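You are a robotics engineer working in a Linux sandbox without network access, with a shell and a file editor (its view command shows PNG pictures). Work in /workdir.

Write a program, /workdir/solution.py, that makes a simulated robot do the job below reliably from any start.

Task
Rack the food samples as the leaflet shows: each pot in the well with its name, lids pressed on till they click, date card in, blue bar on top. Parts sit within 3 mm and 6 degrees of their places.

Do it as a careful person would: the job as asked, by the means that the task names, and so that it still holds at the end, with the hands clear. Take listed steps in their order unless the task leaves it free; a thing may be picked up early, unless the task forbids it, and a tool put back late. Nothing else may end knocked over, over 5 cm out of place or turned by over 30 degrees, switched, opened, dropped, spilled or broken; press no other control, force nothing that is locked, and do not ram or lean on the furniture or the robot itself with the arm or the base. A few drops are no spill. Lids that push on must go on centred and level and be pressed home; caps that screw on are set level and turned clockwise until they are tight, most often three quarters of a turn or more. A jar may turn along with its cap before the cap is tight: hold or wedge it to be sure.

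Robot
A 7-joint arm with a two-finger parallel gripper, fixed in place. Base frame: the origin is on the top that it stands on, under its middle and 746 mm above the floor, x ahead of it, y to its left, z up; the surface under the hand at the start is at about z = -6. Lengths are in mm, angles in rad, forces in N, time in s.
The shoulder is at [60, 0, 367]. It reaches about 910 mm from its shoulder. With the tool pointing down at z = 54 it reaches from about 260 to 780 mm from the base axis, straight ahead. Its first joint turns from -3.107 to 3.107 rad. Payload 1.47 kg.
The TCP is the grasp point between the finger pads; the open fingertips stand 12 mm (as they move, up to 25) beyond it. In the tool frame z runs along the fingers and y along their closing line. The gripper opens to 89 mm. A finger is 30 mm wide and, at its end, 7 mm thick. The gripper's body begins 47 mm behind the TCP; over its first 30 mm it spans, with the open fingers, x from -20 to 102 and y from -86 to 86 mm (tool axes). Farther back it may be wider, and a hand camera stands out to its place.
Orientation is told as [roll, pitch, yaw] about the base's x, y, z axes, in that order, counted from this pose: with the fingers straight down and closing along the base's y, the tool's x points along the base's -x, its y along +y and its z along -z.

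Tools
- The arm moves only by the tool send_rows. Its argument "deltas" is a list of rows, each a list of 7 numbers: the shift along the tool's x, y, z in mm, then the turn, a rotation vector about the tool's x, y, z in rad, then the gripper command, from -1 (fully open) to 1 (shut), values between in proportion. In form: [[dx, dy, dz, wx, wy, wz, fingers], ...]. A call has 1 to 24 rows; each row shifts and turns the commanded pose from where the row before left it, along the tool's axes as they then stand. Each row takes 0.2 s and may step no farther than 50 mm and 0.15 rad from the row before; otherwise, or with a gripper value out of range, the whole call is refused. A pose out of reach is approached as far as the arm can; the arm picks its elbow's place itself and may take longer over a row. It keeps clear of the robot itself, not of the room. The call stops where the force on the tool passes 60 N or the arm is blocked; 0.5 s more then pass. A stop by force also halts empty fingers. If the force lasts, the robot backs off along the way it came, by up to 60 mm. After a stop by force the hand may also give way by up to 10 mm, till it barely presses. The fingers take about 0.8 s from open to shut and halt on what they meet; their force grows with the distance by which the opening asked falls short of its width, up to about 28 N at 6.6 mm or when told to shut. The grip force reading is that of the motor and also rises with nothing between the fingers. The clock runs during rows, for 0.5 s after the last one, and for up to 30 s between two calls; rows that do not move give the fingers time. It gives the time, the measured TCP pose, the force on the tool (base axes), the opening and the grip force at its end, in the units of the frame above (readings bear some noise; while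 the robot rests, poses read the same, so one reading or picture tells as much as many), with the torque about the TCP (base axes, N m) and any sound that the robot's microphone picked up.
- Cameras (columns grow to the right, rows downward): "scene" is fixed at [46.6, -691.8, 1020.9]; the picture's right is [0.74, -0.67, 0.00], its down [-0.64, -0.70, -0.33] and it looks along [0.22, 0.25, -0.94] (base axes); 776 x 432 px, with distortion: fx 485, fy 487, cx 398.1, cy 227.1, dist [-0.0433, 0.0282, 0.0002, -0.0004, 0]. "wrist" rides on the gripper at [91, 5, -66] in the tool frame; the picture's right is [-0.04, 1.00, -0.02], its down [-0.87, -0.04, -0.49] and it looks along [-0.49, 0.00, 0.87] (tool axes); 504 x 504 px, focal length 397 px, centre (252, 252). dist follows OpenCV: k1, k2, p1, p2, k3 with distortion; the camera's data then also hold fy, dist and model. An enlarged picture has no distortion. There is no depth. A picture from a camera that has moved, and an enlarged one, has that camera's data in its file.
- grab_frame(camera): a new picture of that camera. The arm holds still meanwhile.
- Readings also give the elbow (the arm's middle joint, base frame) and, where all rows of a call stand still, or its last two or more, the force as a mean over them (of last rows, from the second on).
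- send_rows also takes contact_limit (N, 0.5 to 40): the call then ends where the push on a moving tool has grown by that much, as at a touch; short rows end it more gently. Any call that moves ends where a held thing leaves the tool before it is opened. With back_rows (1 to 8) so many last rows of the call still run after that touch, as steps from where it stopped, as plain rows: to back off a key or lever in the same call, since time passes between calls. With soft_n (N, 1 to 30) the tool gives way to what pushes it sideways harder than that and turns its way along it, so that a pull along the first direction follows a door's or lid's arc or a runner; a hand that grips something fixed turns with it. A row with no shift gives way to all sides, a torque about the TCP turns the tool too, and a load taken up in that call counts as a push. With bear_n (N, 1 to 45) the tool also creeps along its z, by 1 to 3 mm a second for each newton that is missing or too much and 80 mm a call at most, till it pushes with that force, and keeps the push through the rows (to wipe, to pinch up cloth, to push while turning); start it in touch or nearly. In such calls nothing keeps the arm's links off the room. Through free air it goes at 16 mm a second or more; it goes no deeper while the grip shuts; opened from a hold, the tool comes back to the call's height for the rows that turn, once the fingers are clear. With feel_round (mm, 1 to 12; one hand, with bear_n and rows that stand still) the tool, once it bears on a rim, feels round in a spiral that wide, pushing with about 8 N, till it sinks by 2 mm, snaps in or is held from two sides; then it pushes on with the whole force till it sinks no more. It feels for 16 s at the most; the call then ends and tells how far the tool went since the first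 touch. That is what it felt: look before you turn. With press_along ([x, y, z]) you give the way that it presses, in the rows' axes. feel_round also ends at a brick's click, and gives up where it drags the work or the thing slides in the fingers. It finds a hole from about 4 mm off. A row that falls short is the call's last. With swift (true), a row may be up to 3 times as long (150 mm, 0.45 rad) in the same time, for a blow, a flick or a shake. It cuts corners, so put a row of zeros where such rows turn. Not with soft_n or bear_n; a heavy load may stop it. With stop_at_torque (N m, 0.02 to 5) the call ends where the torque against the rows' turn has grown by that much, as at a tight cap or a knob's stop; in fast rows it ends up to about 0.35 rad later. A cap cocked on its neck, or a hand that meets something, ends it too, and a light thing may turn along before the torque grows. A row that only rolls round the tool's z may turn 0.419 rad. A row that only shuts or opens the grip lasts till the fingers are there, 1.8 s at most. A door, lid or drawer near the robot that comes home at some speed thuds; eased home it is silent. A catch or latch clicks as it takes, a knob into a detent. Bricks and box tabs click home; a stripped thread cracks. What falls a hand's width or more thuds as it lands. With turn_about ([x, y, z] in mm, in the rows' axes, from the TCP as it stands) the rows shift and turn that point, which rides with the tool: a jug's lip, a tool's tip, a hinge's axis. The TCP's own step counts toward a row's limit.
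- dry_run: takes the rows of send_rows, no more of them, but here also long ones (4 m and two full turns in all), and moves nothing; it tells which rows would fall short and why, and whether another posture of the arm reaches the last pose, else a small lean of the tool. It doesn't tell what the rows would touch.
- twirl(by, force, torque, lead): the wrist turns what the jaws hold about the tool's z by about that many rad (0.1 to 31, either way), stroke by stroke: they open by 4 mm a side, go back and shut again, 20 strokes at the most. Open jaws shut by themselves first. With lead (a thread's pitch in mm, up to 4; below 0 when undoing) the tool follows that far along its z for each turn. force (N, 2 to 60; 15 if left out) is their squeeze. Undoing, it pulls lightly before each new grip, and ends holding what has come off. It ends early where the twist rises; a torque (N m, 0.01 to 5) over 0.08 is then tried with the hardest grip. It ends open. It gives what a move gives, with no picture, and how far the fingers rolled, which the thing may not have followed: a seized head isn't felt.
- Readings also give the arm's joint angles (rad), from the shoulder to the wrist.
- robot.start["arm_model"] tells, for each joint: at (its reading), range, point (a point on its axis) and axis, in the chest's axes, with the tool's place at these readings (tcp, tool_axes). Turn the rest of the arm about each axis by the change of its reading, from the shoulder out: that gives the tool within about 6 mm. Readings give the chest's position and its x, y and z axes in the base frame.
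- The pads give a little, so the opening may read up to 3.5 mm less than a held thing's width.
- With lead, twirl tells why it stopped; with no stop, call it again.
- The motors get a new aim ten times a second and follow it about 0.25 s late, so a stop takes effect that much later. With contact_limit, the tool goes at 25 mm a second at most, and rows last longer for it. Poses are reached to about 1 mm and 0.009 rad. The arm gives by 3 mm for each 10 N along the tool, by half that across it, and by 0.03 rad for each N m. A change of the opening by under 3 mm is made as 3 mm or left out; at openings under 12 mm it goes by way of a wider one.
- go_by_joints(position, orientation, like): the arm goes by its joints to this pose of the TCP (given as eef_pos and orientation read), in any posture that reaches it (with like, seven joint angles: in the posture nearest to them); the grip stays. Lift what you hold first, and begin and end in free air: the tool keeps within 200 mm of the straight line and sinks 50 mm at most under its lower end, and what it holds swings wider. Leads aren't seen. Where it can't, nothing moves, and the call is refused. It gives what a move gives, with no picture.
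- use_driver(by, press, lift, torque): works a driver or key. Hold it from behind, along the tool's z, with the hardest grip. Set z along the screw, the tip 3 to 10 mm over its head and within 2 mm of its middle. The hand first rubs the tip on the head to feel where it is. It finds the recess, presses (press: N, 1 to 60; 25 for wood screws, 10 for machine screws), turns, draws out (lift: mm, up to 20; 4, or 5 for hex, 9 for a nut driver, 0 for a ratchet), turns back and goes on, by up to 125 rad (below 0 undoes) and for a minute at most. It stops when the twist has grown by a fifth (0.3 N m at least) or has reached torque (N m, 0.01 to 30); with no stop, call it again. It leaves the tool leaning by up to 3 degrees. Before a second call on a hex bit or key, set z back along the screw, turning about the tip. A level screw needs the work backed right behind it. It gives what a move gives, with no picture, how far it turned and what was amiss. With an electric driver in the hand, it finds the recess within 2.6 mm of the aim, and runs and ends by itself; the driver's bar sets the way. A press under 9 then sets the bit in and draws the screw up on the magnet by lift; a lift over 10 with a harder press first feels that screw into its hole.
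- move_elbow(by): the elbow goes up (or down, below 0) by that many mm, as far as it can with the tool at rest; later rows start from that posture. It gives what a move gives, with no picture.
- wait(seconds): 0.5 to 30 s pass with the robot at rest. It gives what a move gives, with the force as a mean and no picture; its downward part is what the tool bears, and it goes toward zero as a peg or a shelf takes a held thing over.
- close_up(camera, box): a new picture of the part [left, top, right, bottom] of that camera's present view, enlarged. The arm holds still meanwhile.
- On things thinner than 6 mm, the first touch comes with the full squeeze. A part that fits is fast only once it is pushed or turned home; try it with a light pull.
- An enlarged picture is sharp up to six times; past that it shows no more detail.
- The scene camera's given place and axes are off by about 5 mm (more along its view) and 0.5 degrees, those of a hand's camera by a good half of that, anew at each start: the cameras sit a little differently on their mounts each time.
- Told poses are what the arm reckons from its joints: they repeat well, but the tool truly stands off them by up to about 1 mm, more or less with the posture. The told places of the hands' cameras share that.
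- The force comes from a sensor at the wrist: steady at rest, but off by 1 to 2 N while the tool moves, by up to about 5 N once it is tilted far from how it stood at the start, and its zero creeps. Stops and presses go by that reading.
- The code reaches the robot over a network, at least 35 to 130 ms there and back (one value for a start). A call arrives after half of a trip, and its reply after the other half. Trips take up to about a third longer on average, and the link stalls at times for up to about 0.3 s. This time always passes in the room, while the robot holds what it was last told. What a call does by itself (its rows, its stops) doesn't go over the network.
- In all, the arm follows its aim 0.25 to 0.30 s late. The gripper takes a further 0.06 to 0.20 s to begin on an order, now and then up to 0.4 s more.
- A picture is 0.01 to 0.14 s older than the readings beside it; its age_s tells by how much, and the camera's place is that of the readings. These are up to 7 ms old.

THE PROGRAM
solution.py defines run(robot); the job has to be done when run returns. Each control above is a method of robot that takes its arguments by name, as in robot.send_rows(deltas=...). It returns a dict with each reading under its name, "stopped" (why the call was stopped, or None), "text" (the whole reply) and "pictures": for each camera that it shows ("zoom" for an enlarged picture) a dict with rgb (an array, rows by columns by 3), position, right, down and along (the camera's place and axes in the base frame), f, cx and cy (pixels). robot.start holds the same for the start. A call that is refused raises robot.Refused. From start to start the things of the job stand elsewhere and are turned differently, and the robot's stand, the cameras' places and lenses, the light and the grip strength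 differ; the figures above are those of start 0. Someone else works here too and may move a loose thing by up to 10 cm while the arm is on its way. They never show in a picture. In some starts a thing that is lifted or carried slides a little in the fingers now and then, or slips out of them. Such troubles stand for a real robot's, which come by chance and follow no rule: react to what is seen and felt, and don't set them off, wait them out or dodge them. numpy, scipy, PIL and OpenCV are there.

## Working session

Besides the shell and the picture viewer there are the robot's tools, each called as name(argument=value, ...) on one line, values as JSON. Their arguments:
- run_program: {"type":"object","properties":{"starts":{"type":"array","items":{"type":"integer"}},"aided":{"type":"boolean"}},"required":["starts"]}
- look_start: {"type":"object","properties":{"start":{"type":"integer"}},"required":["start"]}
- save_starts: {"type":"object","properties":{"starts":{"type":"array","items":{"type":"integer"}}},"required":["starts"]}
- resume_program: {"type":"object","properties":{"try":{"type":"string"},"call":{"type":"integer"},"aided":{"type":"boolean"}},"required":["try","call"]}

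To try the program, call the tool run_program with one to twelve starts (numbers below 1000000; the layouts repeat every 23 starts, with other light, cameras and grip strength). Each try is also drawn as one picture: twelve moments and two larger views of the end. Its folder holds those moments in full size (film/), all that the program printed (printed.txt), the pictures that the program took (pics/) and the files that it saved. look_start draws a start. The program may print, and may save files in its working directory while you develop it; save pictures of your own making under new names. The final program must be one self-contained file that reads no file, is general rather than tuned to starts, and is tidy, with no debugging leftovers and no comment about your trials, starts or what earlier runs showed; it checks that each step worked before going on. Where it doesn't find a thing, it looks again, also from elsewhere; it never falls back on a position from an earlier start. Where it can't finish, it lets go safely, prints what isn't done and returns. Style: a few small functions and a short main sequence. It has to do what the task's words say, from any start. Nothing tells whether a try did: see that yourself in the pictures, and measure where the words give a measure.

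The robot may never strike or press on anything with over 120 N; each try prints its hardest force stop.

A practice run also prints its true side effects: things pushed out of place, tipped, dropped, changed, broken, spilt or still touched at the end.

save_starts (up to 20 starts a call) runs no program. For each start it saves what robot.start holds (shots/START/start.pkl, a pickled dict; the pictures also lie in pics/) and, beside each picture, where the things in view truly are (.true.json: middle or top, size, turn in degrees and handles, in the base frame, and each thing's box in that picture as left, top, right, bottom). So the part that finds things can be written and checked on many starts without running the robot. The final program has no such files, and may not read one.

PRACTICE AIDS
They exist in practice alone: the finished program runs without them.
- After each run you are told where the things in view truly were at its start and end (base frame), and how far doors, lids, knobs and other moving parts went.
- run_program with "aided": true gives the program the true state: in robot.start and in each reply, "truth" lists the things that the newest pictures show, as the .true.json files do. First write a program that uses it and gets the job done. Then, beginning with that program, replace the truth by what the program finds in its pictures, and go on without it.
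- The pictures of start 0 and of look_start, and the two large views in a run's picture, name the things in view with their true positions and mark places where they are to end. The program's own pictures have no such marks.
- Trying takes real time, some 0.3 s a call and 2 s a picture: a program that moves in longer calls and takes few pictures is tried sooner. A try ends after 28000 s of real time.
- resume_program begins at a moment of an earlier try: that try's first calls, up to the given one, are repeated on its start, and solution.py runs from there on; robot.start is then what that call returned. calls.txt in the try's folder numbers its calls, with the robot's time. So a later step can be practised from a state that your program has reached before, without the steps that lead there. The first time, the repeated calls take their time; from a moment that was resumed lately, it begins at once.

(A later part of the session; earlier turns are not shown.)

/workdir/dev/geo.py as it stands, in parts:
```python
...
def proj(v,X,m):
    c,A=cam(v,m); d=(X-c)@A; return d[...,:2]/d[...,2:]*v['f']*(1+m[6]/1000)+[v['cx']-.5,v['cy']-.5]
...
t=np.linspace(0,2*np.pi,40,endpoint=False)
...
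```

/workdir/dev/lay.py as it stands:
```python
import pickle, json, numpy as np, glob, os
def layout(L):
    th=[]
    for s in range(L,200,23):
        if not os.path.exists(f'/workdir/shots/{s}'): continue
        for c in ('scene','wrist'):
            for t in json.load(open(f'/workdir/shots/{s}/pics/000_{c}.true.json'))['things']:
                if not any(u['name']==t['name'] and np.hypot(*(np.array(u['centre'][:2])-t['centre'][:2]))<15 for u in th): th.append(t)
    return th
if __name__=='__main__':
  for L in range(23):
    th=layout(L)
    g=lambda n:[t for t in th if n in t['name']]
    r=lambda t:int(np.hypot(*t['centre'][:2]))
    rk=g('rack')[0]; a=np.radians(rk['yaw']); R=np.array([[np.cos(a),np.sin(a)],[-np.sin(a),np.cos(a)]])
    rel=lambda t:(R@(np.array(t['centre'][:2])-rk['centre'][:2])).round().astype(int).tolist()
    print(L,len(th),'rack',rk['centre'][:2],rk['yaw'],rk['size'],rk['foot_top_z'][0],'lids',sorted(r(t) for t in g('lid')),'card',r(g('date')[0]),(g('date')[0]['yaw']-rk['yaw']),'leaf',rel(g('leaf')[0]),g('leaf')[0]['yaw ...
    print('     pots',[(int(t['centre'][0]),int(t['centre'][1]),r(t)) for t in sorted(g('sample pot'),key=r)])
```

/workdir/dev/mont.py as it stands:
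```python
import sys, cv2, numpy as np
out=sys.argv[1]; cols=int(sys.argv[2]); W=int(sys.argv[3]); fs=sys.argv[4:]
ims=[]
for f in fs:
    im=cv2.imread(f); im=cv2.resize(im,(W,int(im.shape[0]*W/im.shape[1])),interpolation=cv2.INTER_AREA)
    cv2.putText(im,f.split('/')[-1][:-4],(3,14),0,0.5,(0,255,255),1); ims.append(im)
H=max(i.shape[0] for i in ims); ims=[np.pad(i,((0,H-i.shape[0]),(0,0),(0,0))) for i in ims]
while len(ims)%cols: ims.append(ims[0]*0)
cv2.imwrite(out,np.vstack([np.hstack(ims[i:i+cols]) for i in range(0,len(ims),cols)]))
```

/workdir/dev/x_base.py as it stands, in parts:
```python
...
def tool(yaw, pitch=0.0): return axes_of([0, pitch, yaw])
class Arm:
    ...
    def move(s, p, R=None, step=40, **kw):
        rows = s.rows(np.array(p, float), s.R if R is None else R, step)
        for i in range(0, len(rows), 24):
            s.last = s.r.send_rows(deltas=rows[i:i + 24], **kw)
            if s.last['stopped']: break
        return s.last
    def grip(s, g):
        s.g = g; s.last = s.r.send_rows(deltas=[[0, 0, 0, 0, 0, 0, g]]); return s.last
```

View /workdir/dev/m.png

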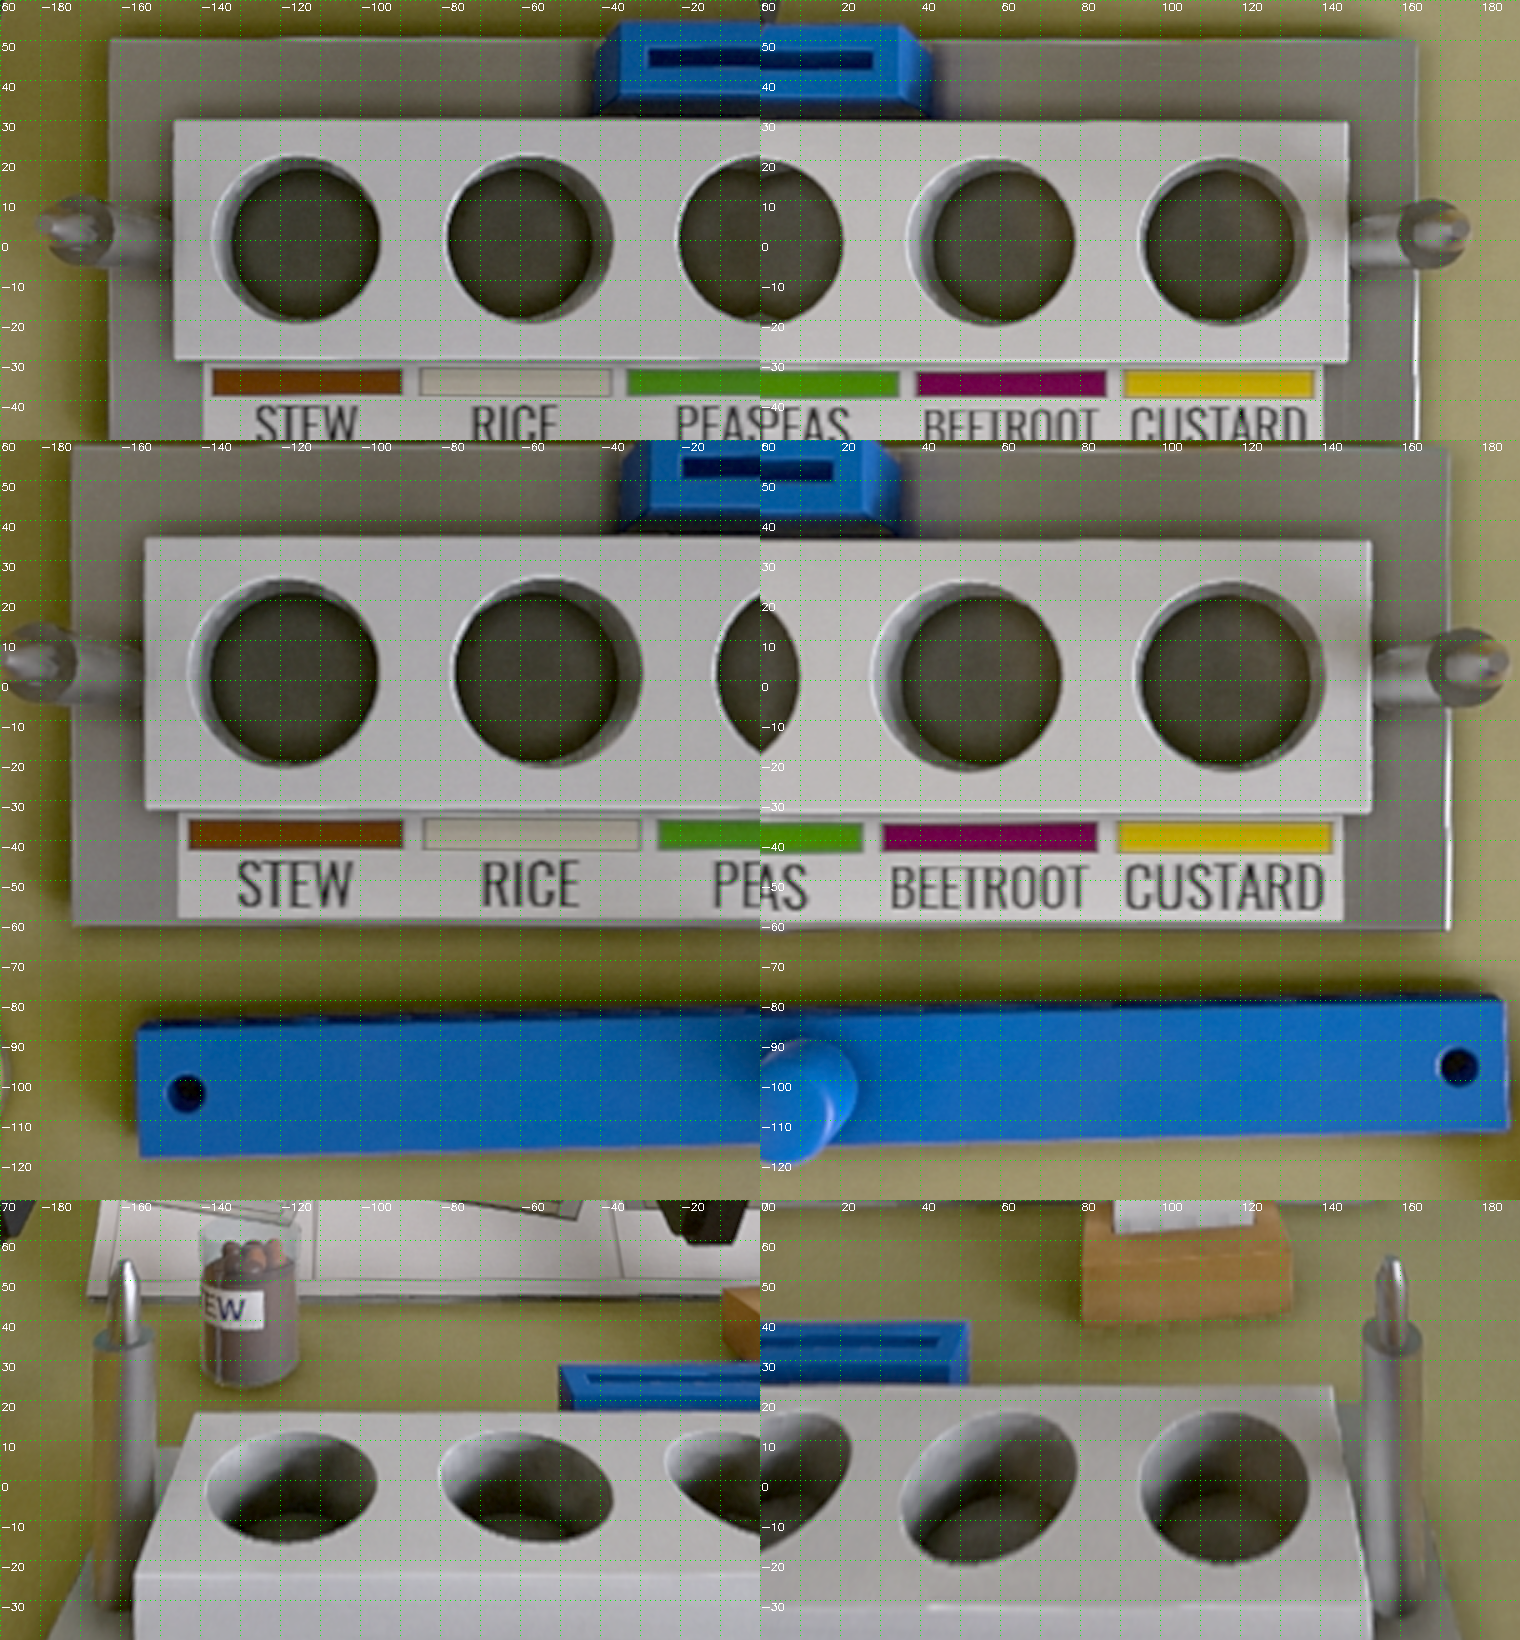

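```bash
cd /workdir
cat > dev/x3.py <<'E'
def run(robot):
    a = Arm(robot)
    T = {t['name']: t for t in robot.start['truth']}
    c = np.array([458.2, -106.4, 0]); yaw = -0.806
    az = np.arctan2(c[1], c[0] - 60)
    a.last = robot.go_by_joints(position=[c[0], c[1], 280], orientation=[0, 0, float(yaw + np.pi)], like=[float(az), 0, 0, 2.0, 0, 1.1, 0.5])
    p, R = np.array([c[0], c[1], 280]), tool(yaw + np.pi)
    def err(tag): print(tag, (a.p - p).round(1), Rot.from_matrix(a.R @ R.T).as_rotvec().round(3))
    err('joints')
    rng = np.random.default_rng(0)
    for d, w, z in [(3, .03, 0), (3, .03, 2), (10, .06, 2), (1.5, .013, 2)]:
        for k in range(4):
            dp = d * (1 + .3 * rng.random(3)) * (-1) ** k; dw = w * (1 + .3 * rng.random(3)) * (-1) ** k
            a.last = robot.send_rows(deltas=[[*map(float, R.T @ dp), *map(float, R.T @ dw), -1]] + [[0] * 6 + [-1]] * z)
            p = p + dp; R = Rot.from_rotvec(dw).as_matrix() @ R
            err((d, z))
    def say(t):
        r = a.last; print(t, r['eef_pos'], r['ft_force'], r['opening'], r['grasp_force'], r['stopped'], [l for l in r['text'].split('\n') if l.split(':')[0] not in ('time', 'eef_pos', 'orientation', 'ft_force', 'wrist_torque', 'opening', 'grasp_force', 'joint angles', 'elbow', 'chest position', 'chest axes', 'mean force') and 'joints allow' not in l])
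    R = tool(yaw + np.pi)
    W = lambda w: 1 - w / 44.45
    pot = np.array([329, 150, 0.])
    a.move(pot + [0, 0, 150], R); robot.grab_frame(camera='wrist'); a.grip(W(62))
    a.move(pot + [0, 0, 53], R); a.grip(1); say('pot')
    a.move(pot + [0, 0, 135], R); a.move(c + [0, 0, 135], R, step=25); robot.grab_frame(camera='wrist'); a.move(c + [0, 0, 95], R); say('over')
    robot.grab_frame(camera='wrist')
    a.move(c + [0, 0, 50], R, step=4, contact_limit=4); say('down')
    if a.p[2] > 70:
        a.last = robot.send_rows(deltas=[[0] * 6 + [1]] * 6, bear_n=6, feel_round=4); say('feel')
    a.grip(W(56)); say('open'); a.move(c + [0, 0, 135], R); robot.grab_frame(camera='wrist')
    lid = np.array([341, -335, 0.])
    a.move(lid + [0, 0, 135], R); a.move(lid + [0, 0, 100], R); a.grip(-1); robot.grab_frame(camera='wrist'); a.grip(W(64)); a.move(lid + [0, 0, 30], R)
    a.move(lid + [0, 0, 5], R, step=2, contact_limit=3); say('table')
    a.last = robot.send_rows(deltas=[[0] * 6 + [a.g]] * 2); say('still')
    a.last = robot.send_rows(deltas=[[0, 0, -6, 0, 0, 0, a.g]]); say('up6')
    a.grip(1); say('lid')
    a.move(lid + [0, 0, 135], R); a.move(c + [0, 0, 135], R, step=25); robot.grab_frame(camera='wrist'); a.move(c + [0, 0, 90], R); robot.grab_frame(camera='wrist'); say('over')
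    a.move(c + [0, 0, 60], R, step=2, contact_limit=3); say('down')
    for i in range(12):
        a.last = robot.send_rows(deltas=[[0, 0, 1.3, 0, 0, 0, 1]]); say('press')
        if a.last['ft_force'][2] > 42: break
    a.last = robot.send_rows(deltas=[[0, 0, -8, 0, 0, 0, 1]]); say('up8')
    a.grip(W(64)); say('open'); a.move(c + [0, 0, 135], R); robot.grab_frame(camera='wrist')
    a.grip(W(14)); a.move(c + [0, 0, 100], R); a.move(c + [0, 0, 70], R, step=2, contact_limit=3); say('top')
    a.move(c + [0, 0, 60], R, step=2, contact_limit=38); say('top')
    a.move(c + [0, 0, 135], R); say('up')
E
cat dev/x_base.py dev/x3.py > solution.py
```

```text
(no output)
```

run_program(starts=[3], aided=true)

```text
start 3: the program ran to its end; ended at 82 s after 69 calls; force stops 0; side effects: none; picture: runs/008_start3/film.png
truly, at the start (base frame, mm): sample rack middle [456.0, -108.0, 39.0], turned -46.0 degrees; stew sample pot middle [447.0, 88.0, 22.0], turned -95.0 degrees; rice sample pot middle [260.0, 178.0, 22.0], turned 22.0 degrees; peas sample pot middle [223.0, -158.0, 22.0], turned 110.0 degrees; beetroot sample pot middle [329.0, 150.0, 22.0], turned 142.0 degrees; custard sample pot middle [236.0, -22.0, 22.0], turned -62.0 degrees; date card middle [621.0, -94.0, 53.0], turned -40.0 degrees; keeper bar middle [396.0, -187.0, 9.0], turned -45.0 degrees; pot lid middle [311.0, -211.0, 0.0], turned 97.0 degrees; pot lid middle [341.0, -335.0, 0.0], turned 78.0 degrees; pot lid middle [515.0, -366.0, 0.0], turned -150.0 degrees; pot lid middle [681.0, -372.0, 0.0], turned 87.0 degrees; pot lid middle [604.0, -424.0, 0.0], turned -155.0 degrees; card stand middle [623.0, -92.0, 5.0], turned -40.0 degrees; leaflet middle [647.0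, 106.0, 129.0], turned -46.0 degrees
truly, at the end (base frame, mm): sample rack middle [456.0, -108.0, 39.0], turned -46.0 degrees; stew sample pot middle [447.0, 88.0, 22.0], turned -95.0 degrees; rice sample pot middle [260.0, 178.0, 22.0], turned 22.0 degrees; peas sample pot middle [223.0, -158.0, 22.0], turned 110.0 degrees; beetroot sample pot middle [460.0, -106.0, 33.0], turned 146.0 degrees; custard sample pot middle [236.0, -22.0, 22.0], turned -62.0 degrees; date card middle [621.0, -94.0, 53.0], turned -40.0 degrees; keeper bar middle [396.0, -187.0, 9.0], turned -45.0 degrees; pot lid middle [311.0, -211.0, 0.0], turned 97.0 degrees; pot lid middle [460.0, -106.0, 59.0], turned 87.0 degrees; pot lid middle [515.0, -366.0, 0.0], turned -150.0 degrees; pot lid middle [681.0, -372.0, 0.0], turned 87.0 degrees; pot lid middle [604.0, -424.0, 0.0], turned -155.0 degrees; card stand middle [623.0, -92.0, 5.0], turned -40.0 degrees; leaflet middle [647.0, 106.0, 129.0], turned -46.0 degrees
uch as was asked; the commanded pose now lies on the row's line, as far along as the tool got ["stopped in row 10: the force on the tool changed by as much as was asked; the commanded pose now lies on the row's line, as far along as the tool got"]
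still [341.3, -335.2, 14.2] [-0.1, 0.5, 0.7] 64.0 1.0 None []
up6 [340.7, -334.6, 20.4] [0.1, 0.2, 0.2] 64.0 0.0 None []
lid [340.8, -334.7, 20.4] [0.0, 0.3, 0.2] 50.0 27.4 None []
over [458.8, -106.4, 90.5] [0.0, 0.3, 0.2] 49.6 26.8 None []
down [458.7, -106.2, 78.9] [0.0, 0.4, 0.5] 49.6 27.2 stopped in row 8: the force on the tool changed by as much as was asked; the commanded pose now lies on the row's line, as far along as the tool got ["stopped in row 8: the force on the tool changed by as much as was asked; the commanded pose now lies on the row's line, as far along as the tool got"]
press [459.1, -106.3, 78.9] [-0.4, 0.5, 2.7] 49.6 26.7 None []
press [459.1, -106.3, 78.8] [0.1, 0.6, 4.6] 49.6 26.7 None []
press [459.2, -106.4, 78.8] [-2.0, 1.2, 9.6] 49.6 27.2 None []
press [459.6, -106.6, 78.9] [-2.5, 1.3, 12.1] 49.6 26.7 None []
press [460.1, -106.8, 78.7] [-2.9, 1.3, 13.9] 49.6 27.0 None []
press [460.2, -106.9, 78.0] [-2.6, 0.1, 15.2] 49.6 26.9 None []
press [460.4, -106.9, 77.0] [-3.0, 0.0, 16.3] 49.6 26.7 None []
press [460.4, -107.1, 76.1] [-3.3, 0.1, 17.1] 49.6 27.0 None []
press [460.5, -107.2, 74.8] [-3.5, 0.1, 18.2] 49.2 26.4 None []
press [460.6, -107.2, 73.7] [-3.7, 0.2, 18.8] 49.2 26.5 None []
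press [460.9, -107.4, 72.9] [-4.1, 0.3, 19.4] 49.2 26.1 None []
press [460.8, -107.4, 72.5] [-2.9, 0.3, 19.1] 49.2 25.4 None []
up8 [458.4, -106.3, 72.6] [0.1, -0.3, 3.5] 49.2 25.5 None []
open [458.3, -106.4, 71.4] [0.2, 0.3, 0.4] 64.4 0.0 None []
top [458.8, -106.4, 91.7] [0.1, 0.2, 0.8] 14.0 0.2 stopped in row 7: the force on the tool changed by as much as was asked; the commanded pose now lies on the row's line, as far along as the tool got ["stopped in row 7: the force on the tool changed by as much as was asked; the commanded pose now lies on the row's line, as far along as the tool got"]
top [461.4, -108.0, 91.6] [-0.6, -0.1, 2.5] 15.2 1.4 stopped in row 10: the force on the tool changed by as much as was asked; the commanded pose now lies on the row's line, as far along as the tool got ["stopped in row 10: the force on the tool changed by as much as was asked; the commanded pose now lies on the row's line, as far along as the tool got"]
up [457.2, -105.9, 133.8] [-0.1, 0.2, 0.0] 13.6 0.2 None []
```

```bash
cd /workdir/runs/008_start3; cut -c1-330 printed.txt | head -38; python3 ../../dev/mont.py /workdir/dev/m.png 4 400 $(ls pics/*wrist.png | tail -n +2)
```

```text
joints [ 0.1  0.1 -0.4] [0.003 0.003 0.003]
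(3, 0) [-0.3 -0.2  0.6] [-0.003  0.002  0.003]
(3, 0) [0.2 0.3 0.2] [ 0.003  0.001 -0.002]
(3, 0) [0.4 0.8 0.1] [ 0.004 -0.004  0.   ]
(3, 0) [-0.2  0.3  0. ] [ 0.004 -0.    -0.003]
(3, 2) [-0.3 -0.4  0.2] [-0.004 -0.001  0.001]
(3, 2) [-0.1  0.2  0.4] [0.002 0.    0.   ]
(3, 2) [ 0.2  0.2 -0.1] [0.003 0.003 0.   ]
(3, 2) [-0.5 -0.  -0.2] [ 0.003 -0.001 -0.001]
(10, 2) [-0.2  0.2 -0. ] [ 0.003 -0.003 -0.001]
(10, 2) [ 0.2 -0.5 -0.2] [ 0.004  0.002 -0.   ]
(10, 2) [-0.3 -0.1 -0.3] [ 0.003 -0.     0.004]
(10, 2) [-0.2  0.2 -0.2] [0.001 0.004 0.004]
(1.5, 2) [ 0.1 -0.6 -0.2] [0.001 0.001 0.001]
(1.5, 2) [-0.1 -0.5 -0.3] [ 0.006 -0.002 -0.   ]
(1.5, 2) [0.  0.2 0.6] [-0.     0.002  0.001]
(1.5, 2) [0.1 0.3 0.4] [ 0. -0. -0.]
pot [329.2, 150.4, 53.0] [0.1, 0.2, 0.1] 42.4 27.7 None []
over [459.6, -105.4, 95.9] [-0.3, 0.2, 1.1] 42.4 27.6 None []
down [459.7, -105.5, 95.9] [-0.2, 0.5, 0.6] 42.4 27.9 stopped in row 2: the force on the tool changed by as much as was asked; the commanded pose now lies on the row's line, as far along as the tool got ["stopped in row 2: the force on the tool changed by as much as was asked; the commanded pose now lies on the row's line, as fa
feel [458.3, -109.7, 74.3] [-0.1, 0.0, 0.2] 42.0 27.4 stopped in row 6: it sank and bears again, or is held from two sides; the commanded pose is now the measured one ['the tool went since the first touch: [-1.8, -3.7, -21.6]', 'stopped in row 6: it sank and bears again, or is held from two sides; the commanded pose is now the m
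open [458.3, -109.7, 74.2] [-0.1, 0.2, 0.2] 56.0 0.1 None []
table [341.3, -335.2, 14.2] [0.0, 0.6, 0.7] 64.0 0.4 stopped in row 10: the force on the tool changed by as much as was asked; the commanded pose now lies on the row's line, as far along as the tool got ["stopped in row 10: the force on the tool changed by as much as was asked; the commanded pose now lies on the row's line, as f
still [341.3, -335.2, 14.2] [-0.1, 0.5, 0.7] 64.0 1.0 None []
up6 [340.7, -334.6, 20.4] [0.1, 0.2, 0.2] 64.0 0.0 None []
lid [340.8, -334.7, 20.4] [0.0, 0.3, 0.2] 50.0 27.4 None []
over [458.8, -106.4, 90.5] [0.0, 0.3, 0.2] 49.6 26.8 None []
down [458.7, -106.2, 78.9] [0.0, 0.4, 0.5] 49.6 27.2 stopped in row 8: the force on the tool changed by as much as was asked; the commanded pose now lies on the row's line, as far along as the tool got ["stopped in row 8: the force on the tool changed by as much as was asked; the commanded pose now lies on the row's line, as far
press [459.1, -106.3, 78.9] [-0.4, 0.5, 2.7] 49.6 26.7 None []
press [459.1, -106.3, 78.8] [0.1, 0.6, 4.6] 49.6 26.7 None []
press [459.2, -106.4, 78.8] [-2.0, 1.2, 9.6] 49.6 27.2 None []
press [459.6, -106.6, 78.9] [-2.5, 1.3, 12.1] 49.6 26.7 None []
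press [460.1, -106.8, 78.7] [-2.9, 1.3, 13.9] 49.6 27.0 None []
press [460.2, -106.9, 78.0] [-2.6, 0.1, 15.2] 49.6 26.9 None []
press [460.4, -106.9, 77.0] [-3.0, 0.0, 16.3] 49.6 26.7 None []
press [460.4, -107.1, 76.1] [-3.3, 0.1, 17.1] 49.6 27.0 None []
press [460.5, -107.2, 74.8] [-3.5, 0.1, 18.2] 49.2 26.4 None []
press [460.6, -107.2, 73.7] [-3.7, 0.2, 18.8] 49.2 26.5 None []
```

View /workdir/dev/m.png

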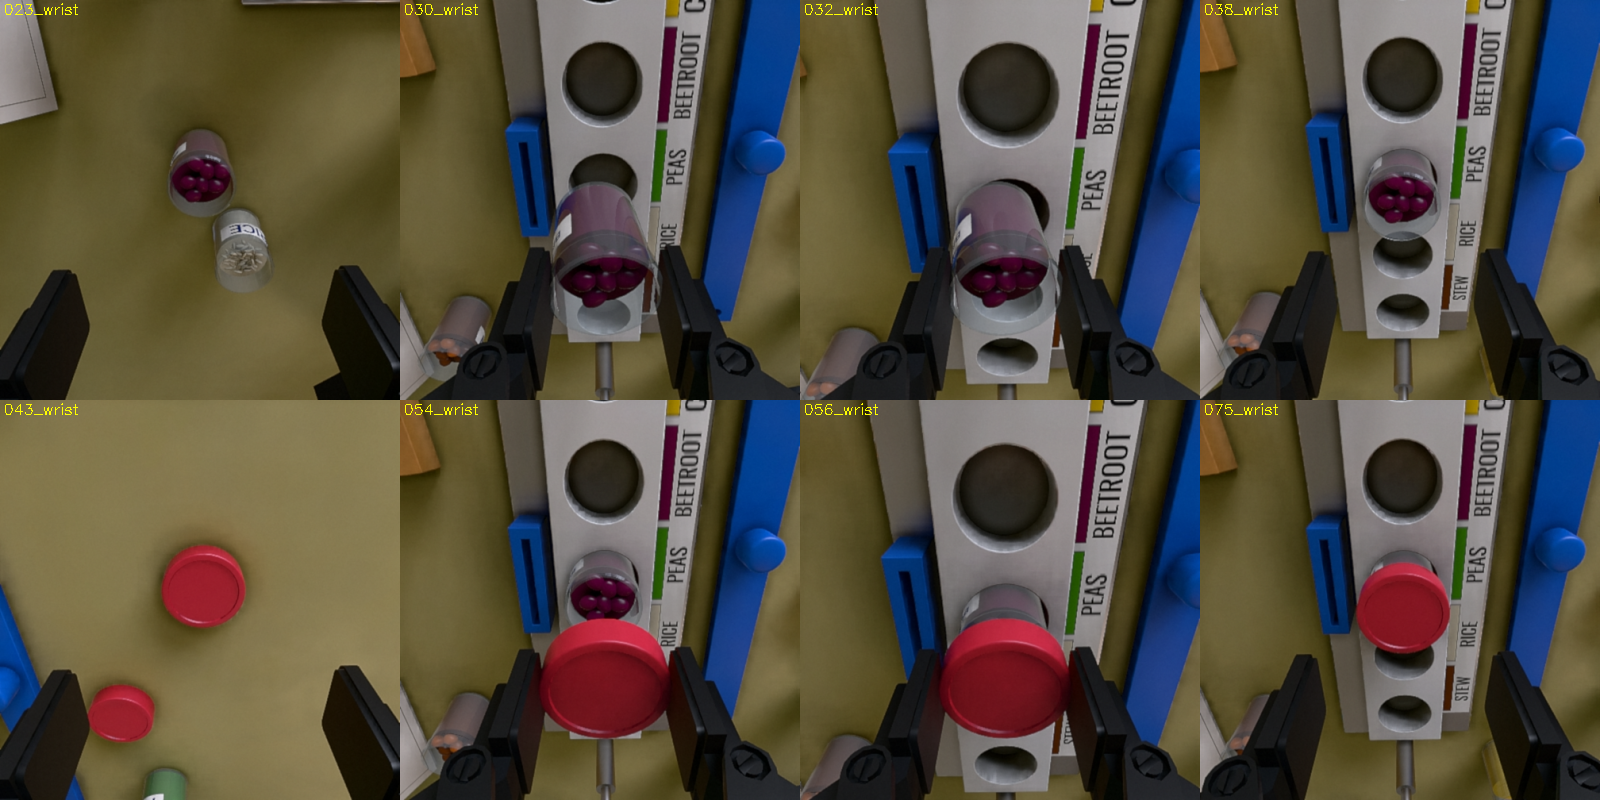

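```bash
cd /workdir/dev; grep -n "feel" ../runs/008_start3/printed.txt | cut -c300-900; cat > geo3.py <<'E'
from geo import *
import json
x=np.load('x3.npy'); x[4]*=x[5]/58
R=Rot.from_euler('z',-0.806+np.pi).as_matrix()@np.diag([-1.,1,-1])
def load(n):
    v={k:np.array(a) for k,a in json.load(open(f'../runs/008_start3/pics/{n}_wrist.json')).items()}
    v['rgb']=cv2.imread(f'../runs/008_start3/pics/{n}_wrist.png'); v['R']=R; return v
def circ(c,r): return c+np.stack([r*np.cos(t),r*np.sin(t),0*t],1)
out=[]
s=1.026
for n,cs,box in [('023',[([329,150,-6],20*s),([329,150,51.5],21*s)],(172,140,160)),('030',[([458.2,-106.4,76],20*s),([458.2,-106.4,133.5],21*s)],(130,200,250)),('038',[([458.5,-106.3,28.3],20.7*s),([458.5,-106.3,55.5],21*s)],(172,160,160))]:
    v=load(n); k=520/box[2]; im=cv2.resize(v['rgb'][box[1]:box[1]+box[2],box[0]:box[0]+box[2]],(520,520),interpolation=cv2.INTER_CUBIC); im=(255*(im/255)**.7).astype(np.uint8)
    print(v['position']-R@[85.6,2.9,-67.5])
    for c,r in cs:
        for u in proj(v,circ(np.array(c),r),x[7:]): cv2.circle(im,tuple(((u+.5-box[:2])*k).astype(int).tolist()),1,(0,255,0),-1)
    out.append(im)
cv2.imwrite('m.png',np.hstack(out))
E
python3 geo3.py
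```

```text
s; the commanded pose is now the measured one']
[329.32382888 149.67033367 149.8       ]
[ 459.22382888 -106.92966633  133.9       ]
[ 457.82382888 -105.92966633  135.8       ]
```

View /workdir/dev/m.png

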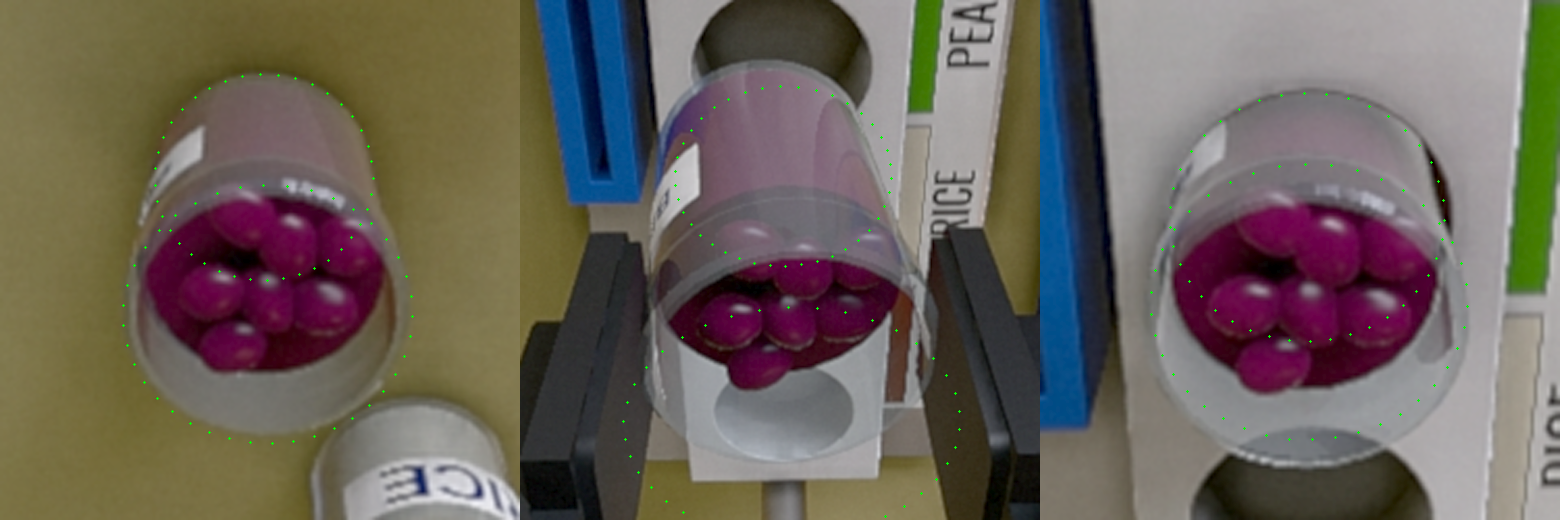

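```bash
cd /workdir; grep -c -i "click\|sound" runs/008_start3/printed.txt; cat >> dev/x_base.py <<'E'
STD = ('time', 'eef_pos', 'orientation', 'ft_force', 'wrist_torque', 'opening', 'grasp_force', 'joint angles', 'elbow', 'chest position', 'chest axes', 'mean force', 'text', 'stopped', 'truth', 'pictures')
def say(t, r):
    print(t, r['eef_pos'], r['ft_force'], r['opening'], (r['stopped'] or '')[8:50], {k[:40]: v for k, v in r.items() if k not in STD and 'joints allow' not in k and not k.startswith('stopped')})
W = lambda w: 1 - w / 44.45
def zoom_on(robot, cam, X, half):
    p = robot.start['pictures'].get(cam) or robot.grab_frame(camera=cam)['pictures'][cam]
    d = np.array(X) - p['position']; z = d @ p['along']; u = p['cx'] + p['f'] * (d @ p['right']) / z; v = p['cy'] + p['f'] * (d @ p['down']) / z; h = half * p['f'] / z
    return robot.close_up(camera=cam, box=[int(u - h), int(v - h), int(u + h), int(v + h)])
E
cat > dev/x4.py <<'E'
def run(robot):
    a = Arm(robot); a.g = W(14)
    c = np.array([458.2, -106.4, 0]); yaw = -0.806; R = tool(yaw + np.pi)
    def tr():
        r = zoom_on(robot, 'scene', c + [0, 0, 40], 55)
        print([(t['name'][:8], t['centre'], t['tilt'], t['foot_top_z']) for t in r['truth'] if np.hypot(*(np.array(t['centre']) - c)[:2]) < 20])
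    tr()
    a.move(c + [0, 0, 95], R)
    for f in (25, 35, 45):
        a.last = robot.send_rows(deltas=[[0] * 6 + [a.g]] * 10, bear_n=f); say(f, a.last)
    for i in range(2):
        a.last = robot.send_rows(deltas=[[0, 0, 1.5, 0, 0, 0, a.g]]); say('more', a.last)
    a.last = robot.send_rows(deltas=[[0, 0, -30, 0, 0, 0, a.g]] * 3); say('up', a.last)
    tr()
    zoom_on(robot, 'scene', [236, -22, 22], 55)
E
cat dev/x_base.py dev/x4.py > solution.py
```

```text
0
```

resume_program(try="008_start3", call=69, aided=true)

```text
start 3: the program ran to its end; ended at 94 s after 13 calls; force stops 0; side effects: none; picture: runs/009_start3/film.png
truly, at the start (base frame, mm): sample rack middle [456.0, -108.0, 39.0], turned -46.0 degrees; stew sample pot middle [447.0, 88.0, 22.0], turned -95.0 degrees; rice sample pot middle [260.0, 178.0, 22.0], turned 22.0 degrees; peas sample pot middle [223.0, -158.0, 22.0], turned 110.0 degrees; beetroot sample pot middle [329.0, 150.0, 22.0], turned 142.0 degrees; custard sample pot middle [236.0, -22.0, 22.0], turned -62.0 degrees; date card middle [621.0, -94.0, 53.0], turned -40.0 degrees; keeper bar middle [396.0, -187.0, 9.0], turned -45.0 degrees; pot lid middle [311.0, -211.0, 0.0], turned 97.0 degrees; pot lid middle [341.0, -335.0, 0.0], turned 78.0 degrees; pot lid middle [515.0, -366.0, 0.0], turned -150.0 degrees; pot lid middle [681.0, -372.0, 0.0], turned 87.0 degrees; pot lid middle [604.0, -424.0, 0.0], turned -155.0 degrees; card stand middle [623.0, -92.0, 5.0], turned -40.0 degrees; leaflet middle [647.0, 106.0, 129.0], turned -46.0 degrees
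truly, at the end (base frame, mm): sample rack middle [456.0, -108.0, 39.0], turned -46.0 degrees; stew sample pot middle [447.0, 88.0, 22.0], turned -95.0 degrees; rice sample pot middle [260.0, 178.0, 22.0], turned 22.0 degrees; peas sample pot middle [223.0, -158.0, 22.0], turned 110.0 degrees; beetroot sample pot middle [457.0, -105.0, 33.0], turned 145.0 degrees; custard sample pot middle [236.0, -22.0, 22.0], turned -62.0 degrees; date card middle [621.0, -94.0, 53.0], turned -40.0 degrees; keeper bar middle [396.0, -187.0, 9.0], turned -45.0 degrees; pot lid middle [311.0, -211.0, 0.0], turned 97.0 degrees; pot lid middle [457.0, -105.0, 58.0], turned 87.0 degrees; pot lid middle [515.0, -366.0, 0.0], turned -150.0 degrees; pot lid middle [681.0, -372.0, 0.0], turned 87.0 degrees; pot lid middle [604.0, -424.0, 0.0], turned -155.0 degrees; card stand middle [623.0, -92.0, 5.0], turned -40.0 degrees; leaflet middle [647.0, 106.0, 129.0], turned -46.0 degrees
[('sample r', [456.0, -108.0, 39.0], 0, [-7.0, 84.0]), ('beetroot', [460.0, -106.0, 33.0], 0, [4.0, 62.0]), ('pot lid', [460.0, -106.0, 59.0], 0, [52.0, 66.0])]
25 [459.9, -107.2, 90.7] [-8.9, 3.3, 25.0] 14.4  {}
35 [461.5, -106.8, 90.2] [-9.9, 4.2, 35.1] 13.2  {}
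45 [461.6, -107.2, 89.0] [-13.3, 5.4, 44.8] 13.6  {'heard': 'snap'}
more [461.7, -107.2, 88.9] [-15.1, 5.8, 49.6] 13.6  {}
more [462.1, -107.6, 85.2] [-13.5, 2.8, 44.6] 30.8  {}
up [457.4, -106.2, 133.0] [0.1, 0.5, 0.1] 14.0 in row 3: the held thing left the tool; th {}
[('sample r', [456.0, -108.0, 39.0], 0, [-7.0, 84.0]), ('beetroot', [457.0, -105.0, 33.0], 0, [4.0, 62.0]), ('pot lid', [457.0, -105.0, 58.0], 0, [51.0, 64.0])]
```

```bash
cd /workdir/runs/009*; python3 ../../dev/mont.py /workdir/dev/m.png 2 776 $(ls pics/*zoom.png)
```

```text
(no output)
```

View /workdir/dev/m.png

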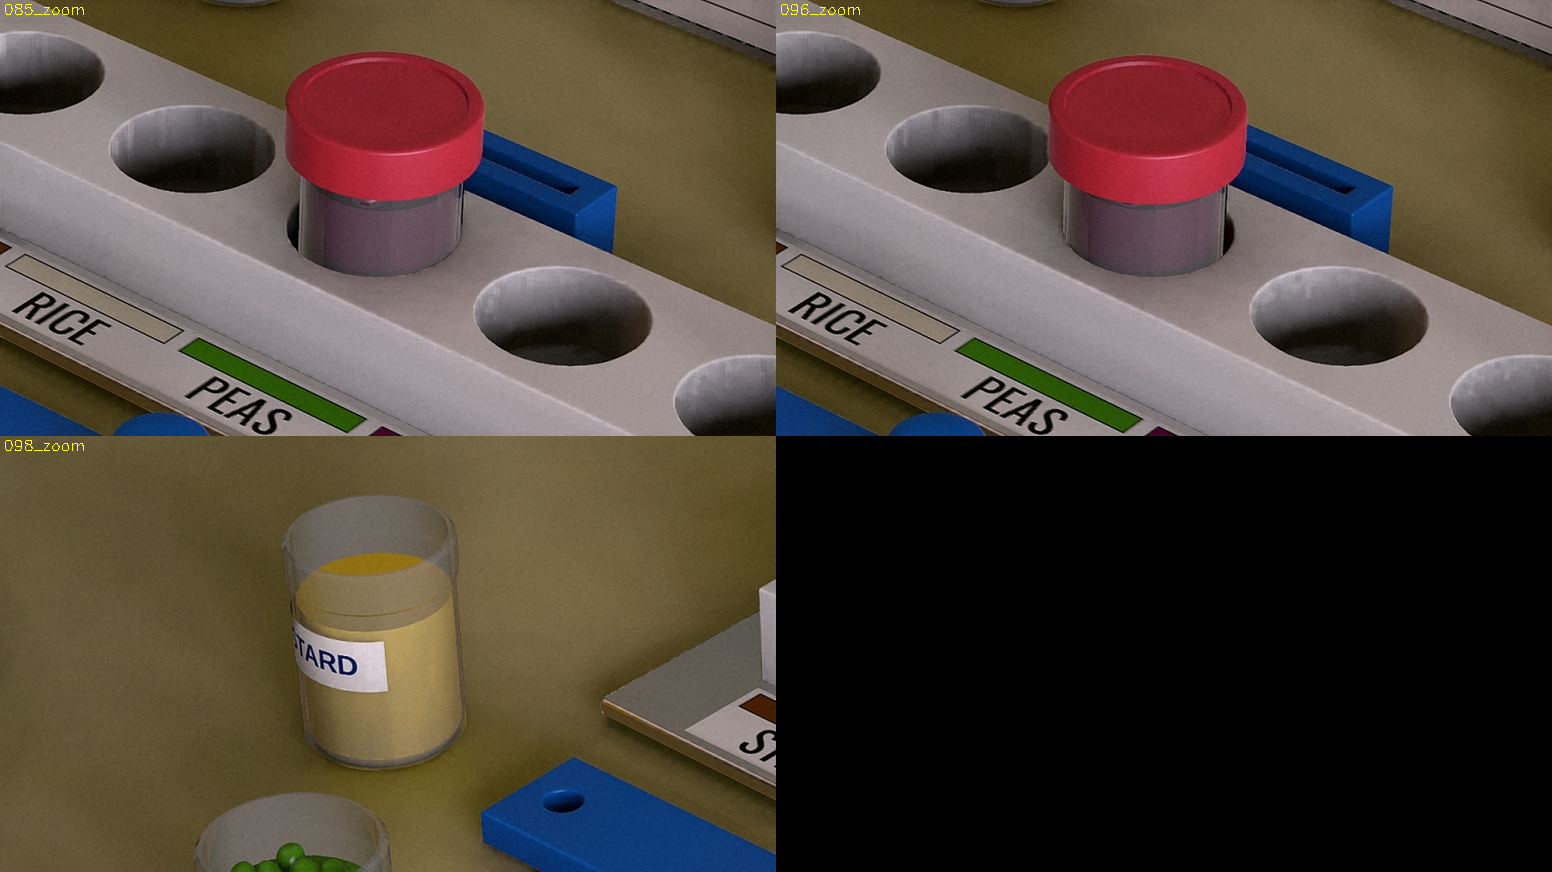

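```bash
cd /workdir
mkdir -p dev/src; cat > dev/src/a_motion.py <<'E'
"""Racks the food samples: pots into their wells, lids clicked on, date card in, keeper bar on top.

Lengths are in mm. A pose of the hand is (x, y, z, heading, pitch): the hand camera stands out toward
the heading, the fingers lean that way by the pitch, and their closing line is always level.
"""
from dataclasses import dataclass
from itertools import combinations

import cv2
import numpy as np
from scipy import ndimage
from scipy.optimize import least_squares, linear_sum_assignment
from scipy.spatial.transform import Rotation

# ---------------------------------------------------------------- the robot

SHOULDER = np.array([60.0, 0.0, 367.0])
WRIST_BACK, WRIST_ASIDE = 247.0, 76.0
WRIST_NEAR, WRIST_FAR = 152.0, 642.0
FULL_OPEN = 88.9
MAX_SPIN = 2.7
UP = np.array([0.0, 0.0, 1.0])


class Trouble(Exception):
    """A step did not work."""


def wrap(angle):
    return (angle + np.pi) % (2 * np.pi) - np.pi


def way(angle):
    return np.stack([np.cos(angle), np.sin(angle), 0 * angle], -1)


def turn(yaw, pitch=0.0, roll=0.0):
    return Rotation.from_euler("xyz", np.stack(np.broadcast_arrays(roll, pitch, yaw), -1)).as_matrix()


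def axes(pose):
    """The tool's axes (columns) at one pose or at many."""
    return turn(pose[..., 3], -pose[..., 4], np.pi)


def bearing(point):
    """Distance and direction from the arm's first joint."""
    x, y = point[..., 0] - SHOULDER[0], point[..., 1]
    return np.hypot(x, y), np.arctan2(y, x)


def spin(pose):
    """How far the last joint stands from the middle of its range."""
    return wrap(pose[..., 3] - bearing(pose)[1])


def stretch(pose):
    """The distance from shoulder to wrist."""
    along = axes(pose)[..., 2]
    arm = pose[..., :3] - WRIST_BACK * along - SHOULDER
    ahead = np.sum(arm * along, -1)
    aside = np.linalg.norm(arm - ahead[..., None] * along, axis=-1)
    return np.hypot(ahead, aside - WRIST_ASIDE)


def shifted(pose, step):
    return np.r_[pose[:3] + step, pose[3:]]


def sweep(start, end, count):
    """Poses from start to end round the base, the last joint keeping off its stop."""
    ends = [np.r_[bearing(p), p[2], spin(p), p[4]] for p in (start, end)]
    reach, angle, z, twist, pitch = np.linspace(*ends, count).T
    return np.c_[SHOULDER[0] + reach * np.cos(angle), reach * np.sin(angle), z, angle + twist, pitch]


class Arm:
    """Turns poses into rows and keeps the last readings."""

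    def __init__(self, robot):
        self.robot = robot
        self.width = FULL_OPEN
        self.sounds = ""
        self.note(robot.start, resync=True)

    def note(self, reply, resync=False):
        self.reply = reply
        self.sounds += str(reply.get("heard", ""))
        self.at = np.array(reply["eef_pos"], float)
        self.axes = turn(*reply["orientation"][::-1]) @ np.diag([-1.0, 1.0, -1.0])
        if resync:
            self.aim, self.aim_axes = self.at, self.axes
        elif reply["stopped"]:
            self.aim = self.at
            if "measured" in reply["stopped"] or np.abs(self.axes - self.aim_axes).max() > 0.015:
                self.aim_axes = self.axes
        return reply["stopped"]

    @property
    def pose(self):
        yaw, pitch, _ = Rotation.from_matrix(self.aim_axes).as_euler("ZYX")
        return np.r_[self.aim, yaw, -pitch]

    def row(self, step=(0, 0, 0), twist=(0, 0, 0)):
        return [float(v) for v in (*step, *twist, 1 - 2 * self.width / FULL_OPEN)]

    def rows_to(self, poses, pace):
        """The rows through these poses, and the aim after each."""
        rows, aims, at, now = [], [], self.aim, self.aim_axes
        for pose in np.atleast_2d(poses):
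            step, twist = pose[:3] - at, Rotation.from_matrix(now.T @ axes(pose)).as_rotvec()
            count = 1 + int(max(np.linalg.norm(step) / pace, np.linalg.norm(twist) / 0.145))
            for _ in range(count):
                rows.append(self.row(now.T @ step / count, twist / count))
                at, now = at + step / count, now @ Rotation.from_rotvec(twist / count).as_matrix()
                aims.append((at, now))
        return rows, aims

    def send(self, poses, pace=40.0, **options):
        """Moves through the poses; gives the reason of a stop, if there was one."""
        rows, aims = self.rows_to(poses, pace)
        for first in range(0, len(rows), 24):
            self.aim, self.aim_axes = aims[first:first + 24][-1]
            if self.note(self.robot.send_rows(deltas=rows[first:first + 24], **options)):
                break
        return self.reply["stopped"]

    def move(self, poses, pace=40.0):
        """A move through free air, which has to arrive."""
        stopped = self.send(poses, pace)
        if stopped or np.linalg.norm(self.at - self.aim) > 6:
            self.note(self.reply, resync=True)
            raise Trouble(f"the hand did not arrive ({stopped})")

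    def touch(self, pose, force=3.0, pace=4.0):
        """Goes gently toward the pose and tells whether it met something."""
        return bool(self.send(pose, pace, contact_limit=force))

    def stay(self, count=1, **options):
        return self.note(self.robot.send_rows(deltas=[self.row()] * count, **options))

    def grip(self, width):
        """Sets the fingers and gives the opening that they came to."""
        self.width = min(width, FULL_OPEN)
        self.stay()
        return self.reply["opening"]

    def unwind(self, pose):
        """Goes to a pose in free air in the plain posture, elbow up."""
        like = [float(bearing(pose)[1]), 0.0, 0.0, 1.8, 0.0, 1.0, float(-spin(pose))]
        angles = Rotation.from_matrix(axes(pose) @ np.diag([-1.0, 1.0, -1.0])).as_euler("xyz")
        try:
            reply = self.robot.go_by_joints(position=pose[:3].tolist(), orientation=angles.tolist(), like=like)
        except self.robot.Refused:
            return self.move(sweep(self.pose, pose, 20)[1:])
        self.aim, self.aim_axes = pose[:3], axes(pose)
        self.note(reply)

E
cat > dev/x5.py <<'E'
import pickle
def run(robot):
    arm = Arm(robot); pics = []; known = []
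    def learn(r):
        for t in r.get('truth', []):
            old = [u for u in known if u['name'] == t['name'] and (t['name'] != 'pot lid' or np.linalg.norm(np.subtract(u['centre'], t['centre'])) < 15)]
            if old:
                if np.linalg.norm(np.subtract(old[0]['centre'], t['centre'])) > 4: print('MOVED', t['name'], old[0]['centre'], t['centre'], arm.reply['time'], arm.at, len(pics))
                old[0].update(t)
            else: known.append(dict(t))
    learn(robot.start)
    w = robot.start['pictures']['wrist']; eye = arm.axes.T @ (w['position'] - arm.at); al = arm.axes.T @ w['along']; dip = np.arctan2(-al[0], al[2])
    def shot(tag):
        arm.stay(); r = robot.grab_frame(camera='wrist'); learn(r)
        pics.append(dict(r['pictures']['wrist'], tag=tag, at=arm.at, axes=arm.axes, opening=arm.reply['opening'], truth=r['truth'], q=arm.reply['joint angles']))
    def go(p):
        a = arm.pose; n = 2 + int(max(np.linalg.norm(p[:3] - a[:3]) / 36, abs(wrap(p[3] - a[3])) / .13, abs(spin(p) - spin(a)) / .2))
        arm.move(sweep(a, p, n)[1:], 48)
    def sight(pt, dist, heading, pitch):
        p = np.r_[0, 0, 0, heading, pitch]; R = axes(p); p[:3] = pt - R @ (eye + dist * al); return p
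    def above(pt, h):
        r, az = bearing(pt); r = np.clip(r, 230, 800); rc = np.clip(r, 430, 700); pt = np.r_[SHOULDER[:2], 0] + r * way(az)
        return sight(pt, np.hypot(h, r - rc), az, dip + np.arctan2(r - rc, h))
    p0 = arm.pose; arm.move(shifted(p0, UP * (380 - p0[2])))
    arm.unwind(above(np.r_[60, 0, 0] + 480 * way(bearing(p0)[1]), 700)); shot('first')
    g = lambda n: [t for t in known if n in t['name']]
    rk = g('rack')[0]; c = np.r_[rk['centre'][:2], 30]; yaw = np.radians(rk['yaw']); az = bearing(c)[1]
    go(sight(c, 400, az, dip)); shot('cal')
    for sp in (-2.1, -0.7, 0.7, 2.1):
        go(sight(c, 300, az + sp, 0.0)); shot('cal')
    go(sight(c, 450, az, dip))
    for u, v in [(0, -140), (-310, -140), (-310, 150), (0, 170), (310, 150), (310, -140)]:
        go(above(c + turn(yaw) @ [u, v, 0], 540)); shot('survey')
    for t in sorted(g('pot') + g('date') + g('bar'), key=lambda t: bearing(np.array(t['centre']))[1]):
        pt = np.array(t['centre']); r, az = bearing(pt)
        if t['name'] == 'pot lid' and t not in g('lid')[:3]: continue
        pitch = min((p for p in np.arange(-.6, .95, .05) if WRIST_NEAR < stretch(np.r_[pt[:2] - way(az)[:2] * 8 * p, 45, az, p]) < WRIST_FAR), key=abs, default=.9)
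        behind = (turn(yaw).T @ (pt - c))[1] > 60 and abs(pitch) < .3
        hd = az + np.clip(wrap(yaw - np.pi / 2 - az), -2.5, 2.5) if behind else az
        ps = [sight(pt, 215, hd, 0 if behind else pitch)]
        if 'date' in t['name']: ps = [sight(pt + [0, 0, 15], 230, az + np.clip(wrap(np.radians(t['yaw']) - np.pi / 2 - az), -2.2, 2.2) + d, 0) for d in (-.5, .5)]
        if 'bar' in t['name']: ps = [sight(pt, 400, min(np.radians(t['yaw']) + np.array([-1, 1]) * np.pi / 2, key=lambda h: abs(wrap(h - az))), .3)]
        try:
            a = arm.pose; go(np.r_[a[:2], max(a[2], 240), a[3:]]); go(np.r_[ps[0][:2], max(ps[0][2], 240), ps[0][3:]])
            for p in ps: go(p); shot(t['name'])
        except Trouble as e: print(t['name'], e, arm.reply['joint angles'], ps[0].round(2))
    print('maxJ3', max(abs(p['q'][2]) for p in pics))
    pickle.dump((pics, known), open('views.pkl', 'wb'))
E
cat dev/src/a_motion.py dev/x5.py > solution.py; cd dev; python3 - <<'E'
from lay import *
P={}
for L in range(23):
    th=layout(L); rk=[t for t in th if 'rack' in t['name']][0]; a=np.radians(rk['yaw']); R=np.array([[np.cos(a),np.sin(a)],[-np.sin(a),np.cos(a)]])
    for t in th: P.setdefault(t['name'][-4:],[]).append(np.r_[R@(np.array(t['centre'][:2])-rk['centre'][:2]),(t['yaw']-rk['yaw']+180)%360-180])
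for k,v in P.items(): print(k,np.min(v,0).round(),np.max(v,0).round())
E
```

```text
rack [0. 0. 0.] [0. 0. 0.]
 pot [-522. -272. -177.] [110. 249. 178.]
card [ 13.  55. -24.] [224. 200.  29.]
 bar [ -40. -239. -168.] [103. -95.  30.]
 lid [ -50. -302. -178.] [459. 239. 164.]
tand [ 13.  57. -24.] [224. 203.  29.]
flet [-149.  260.   -9.] [154. 336.  15.]
```

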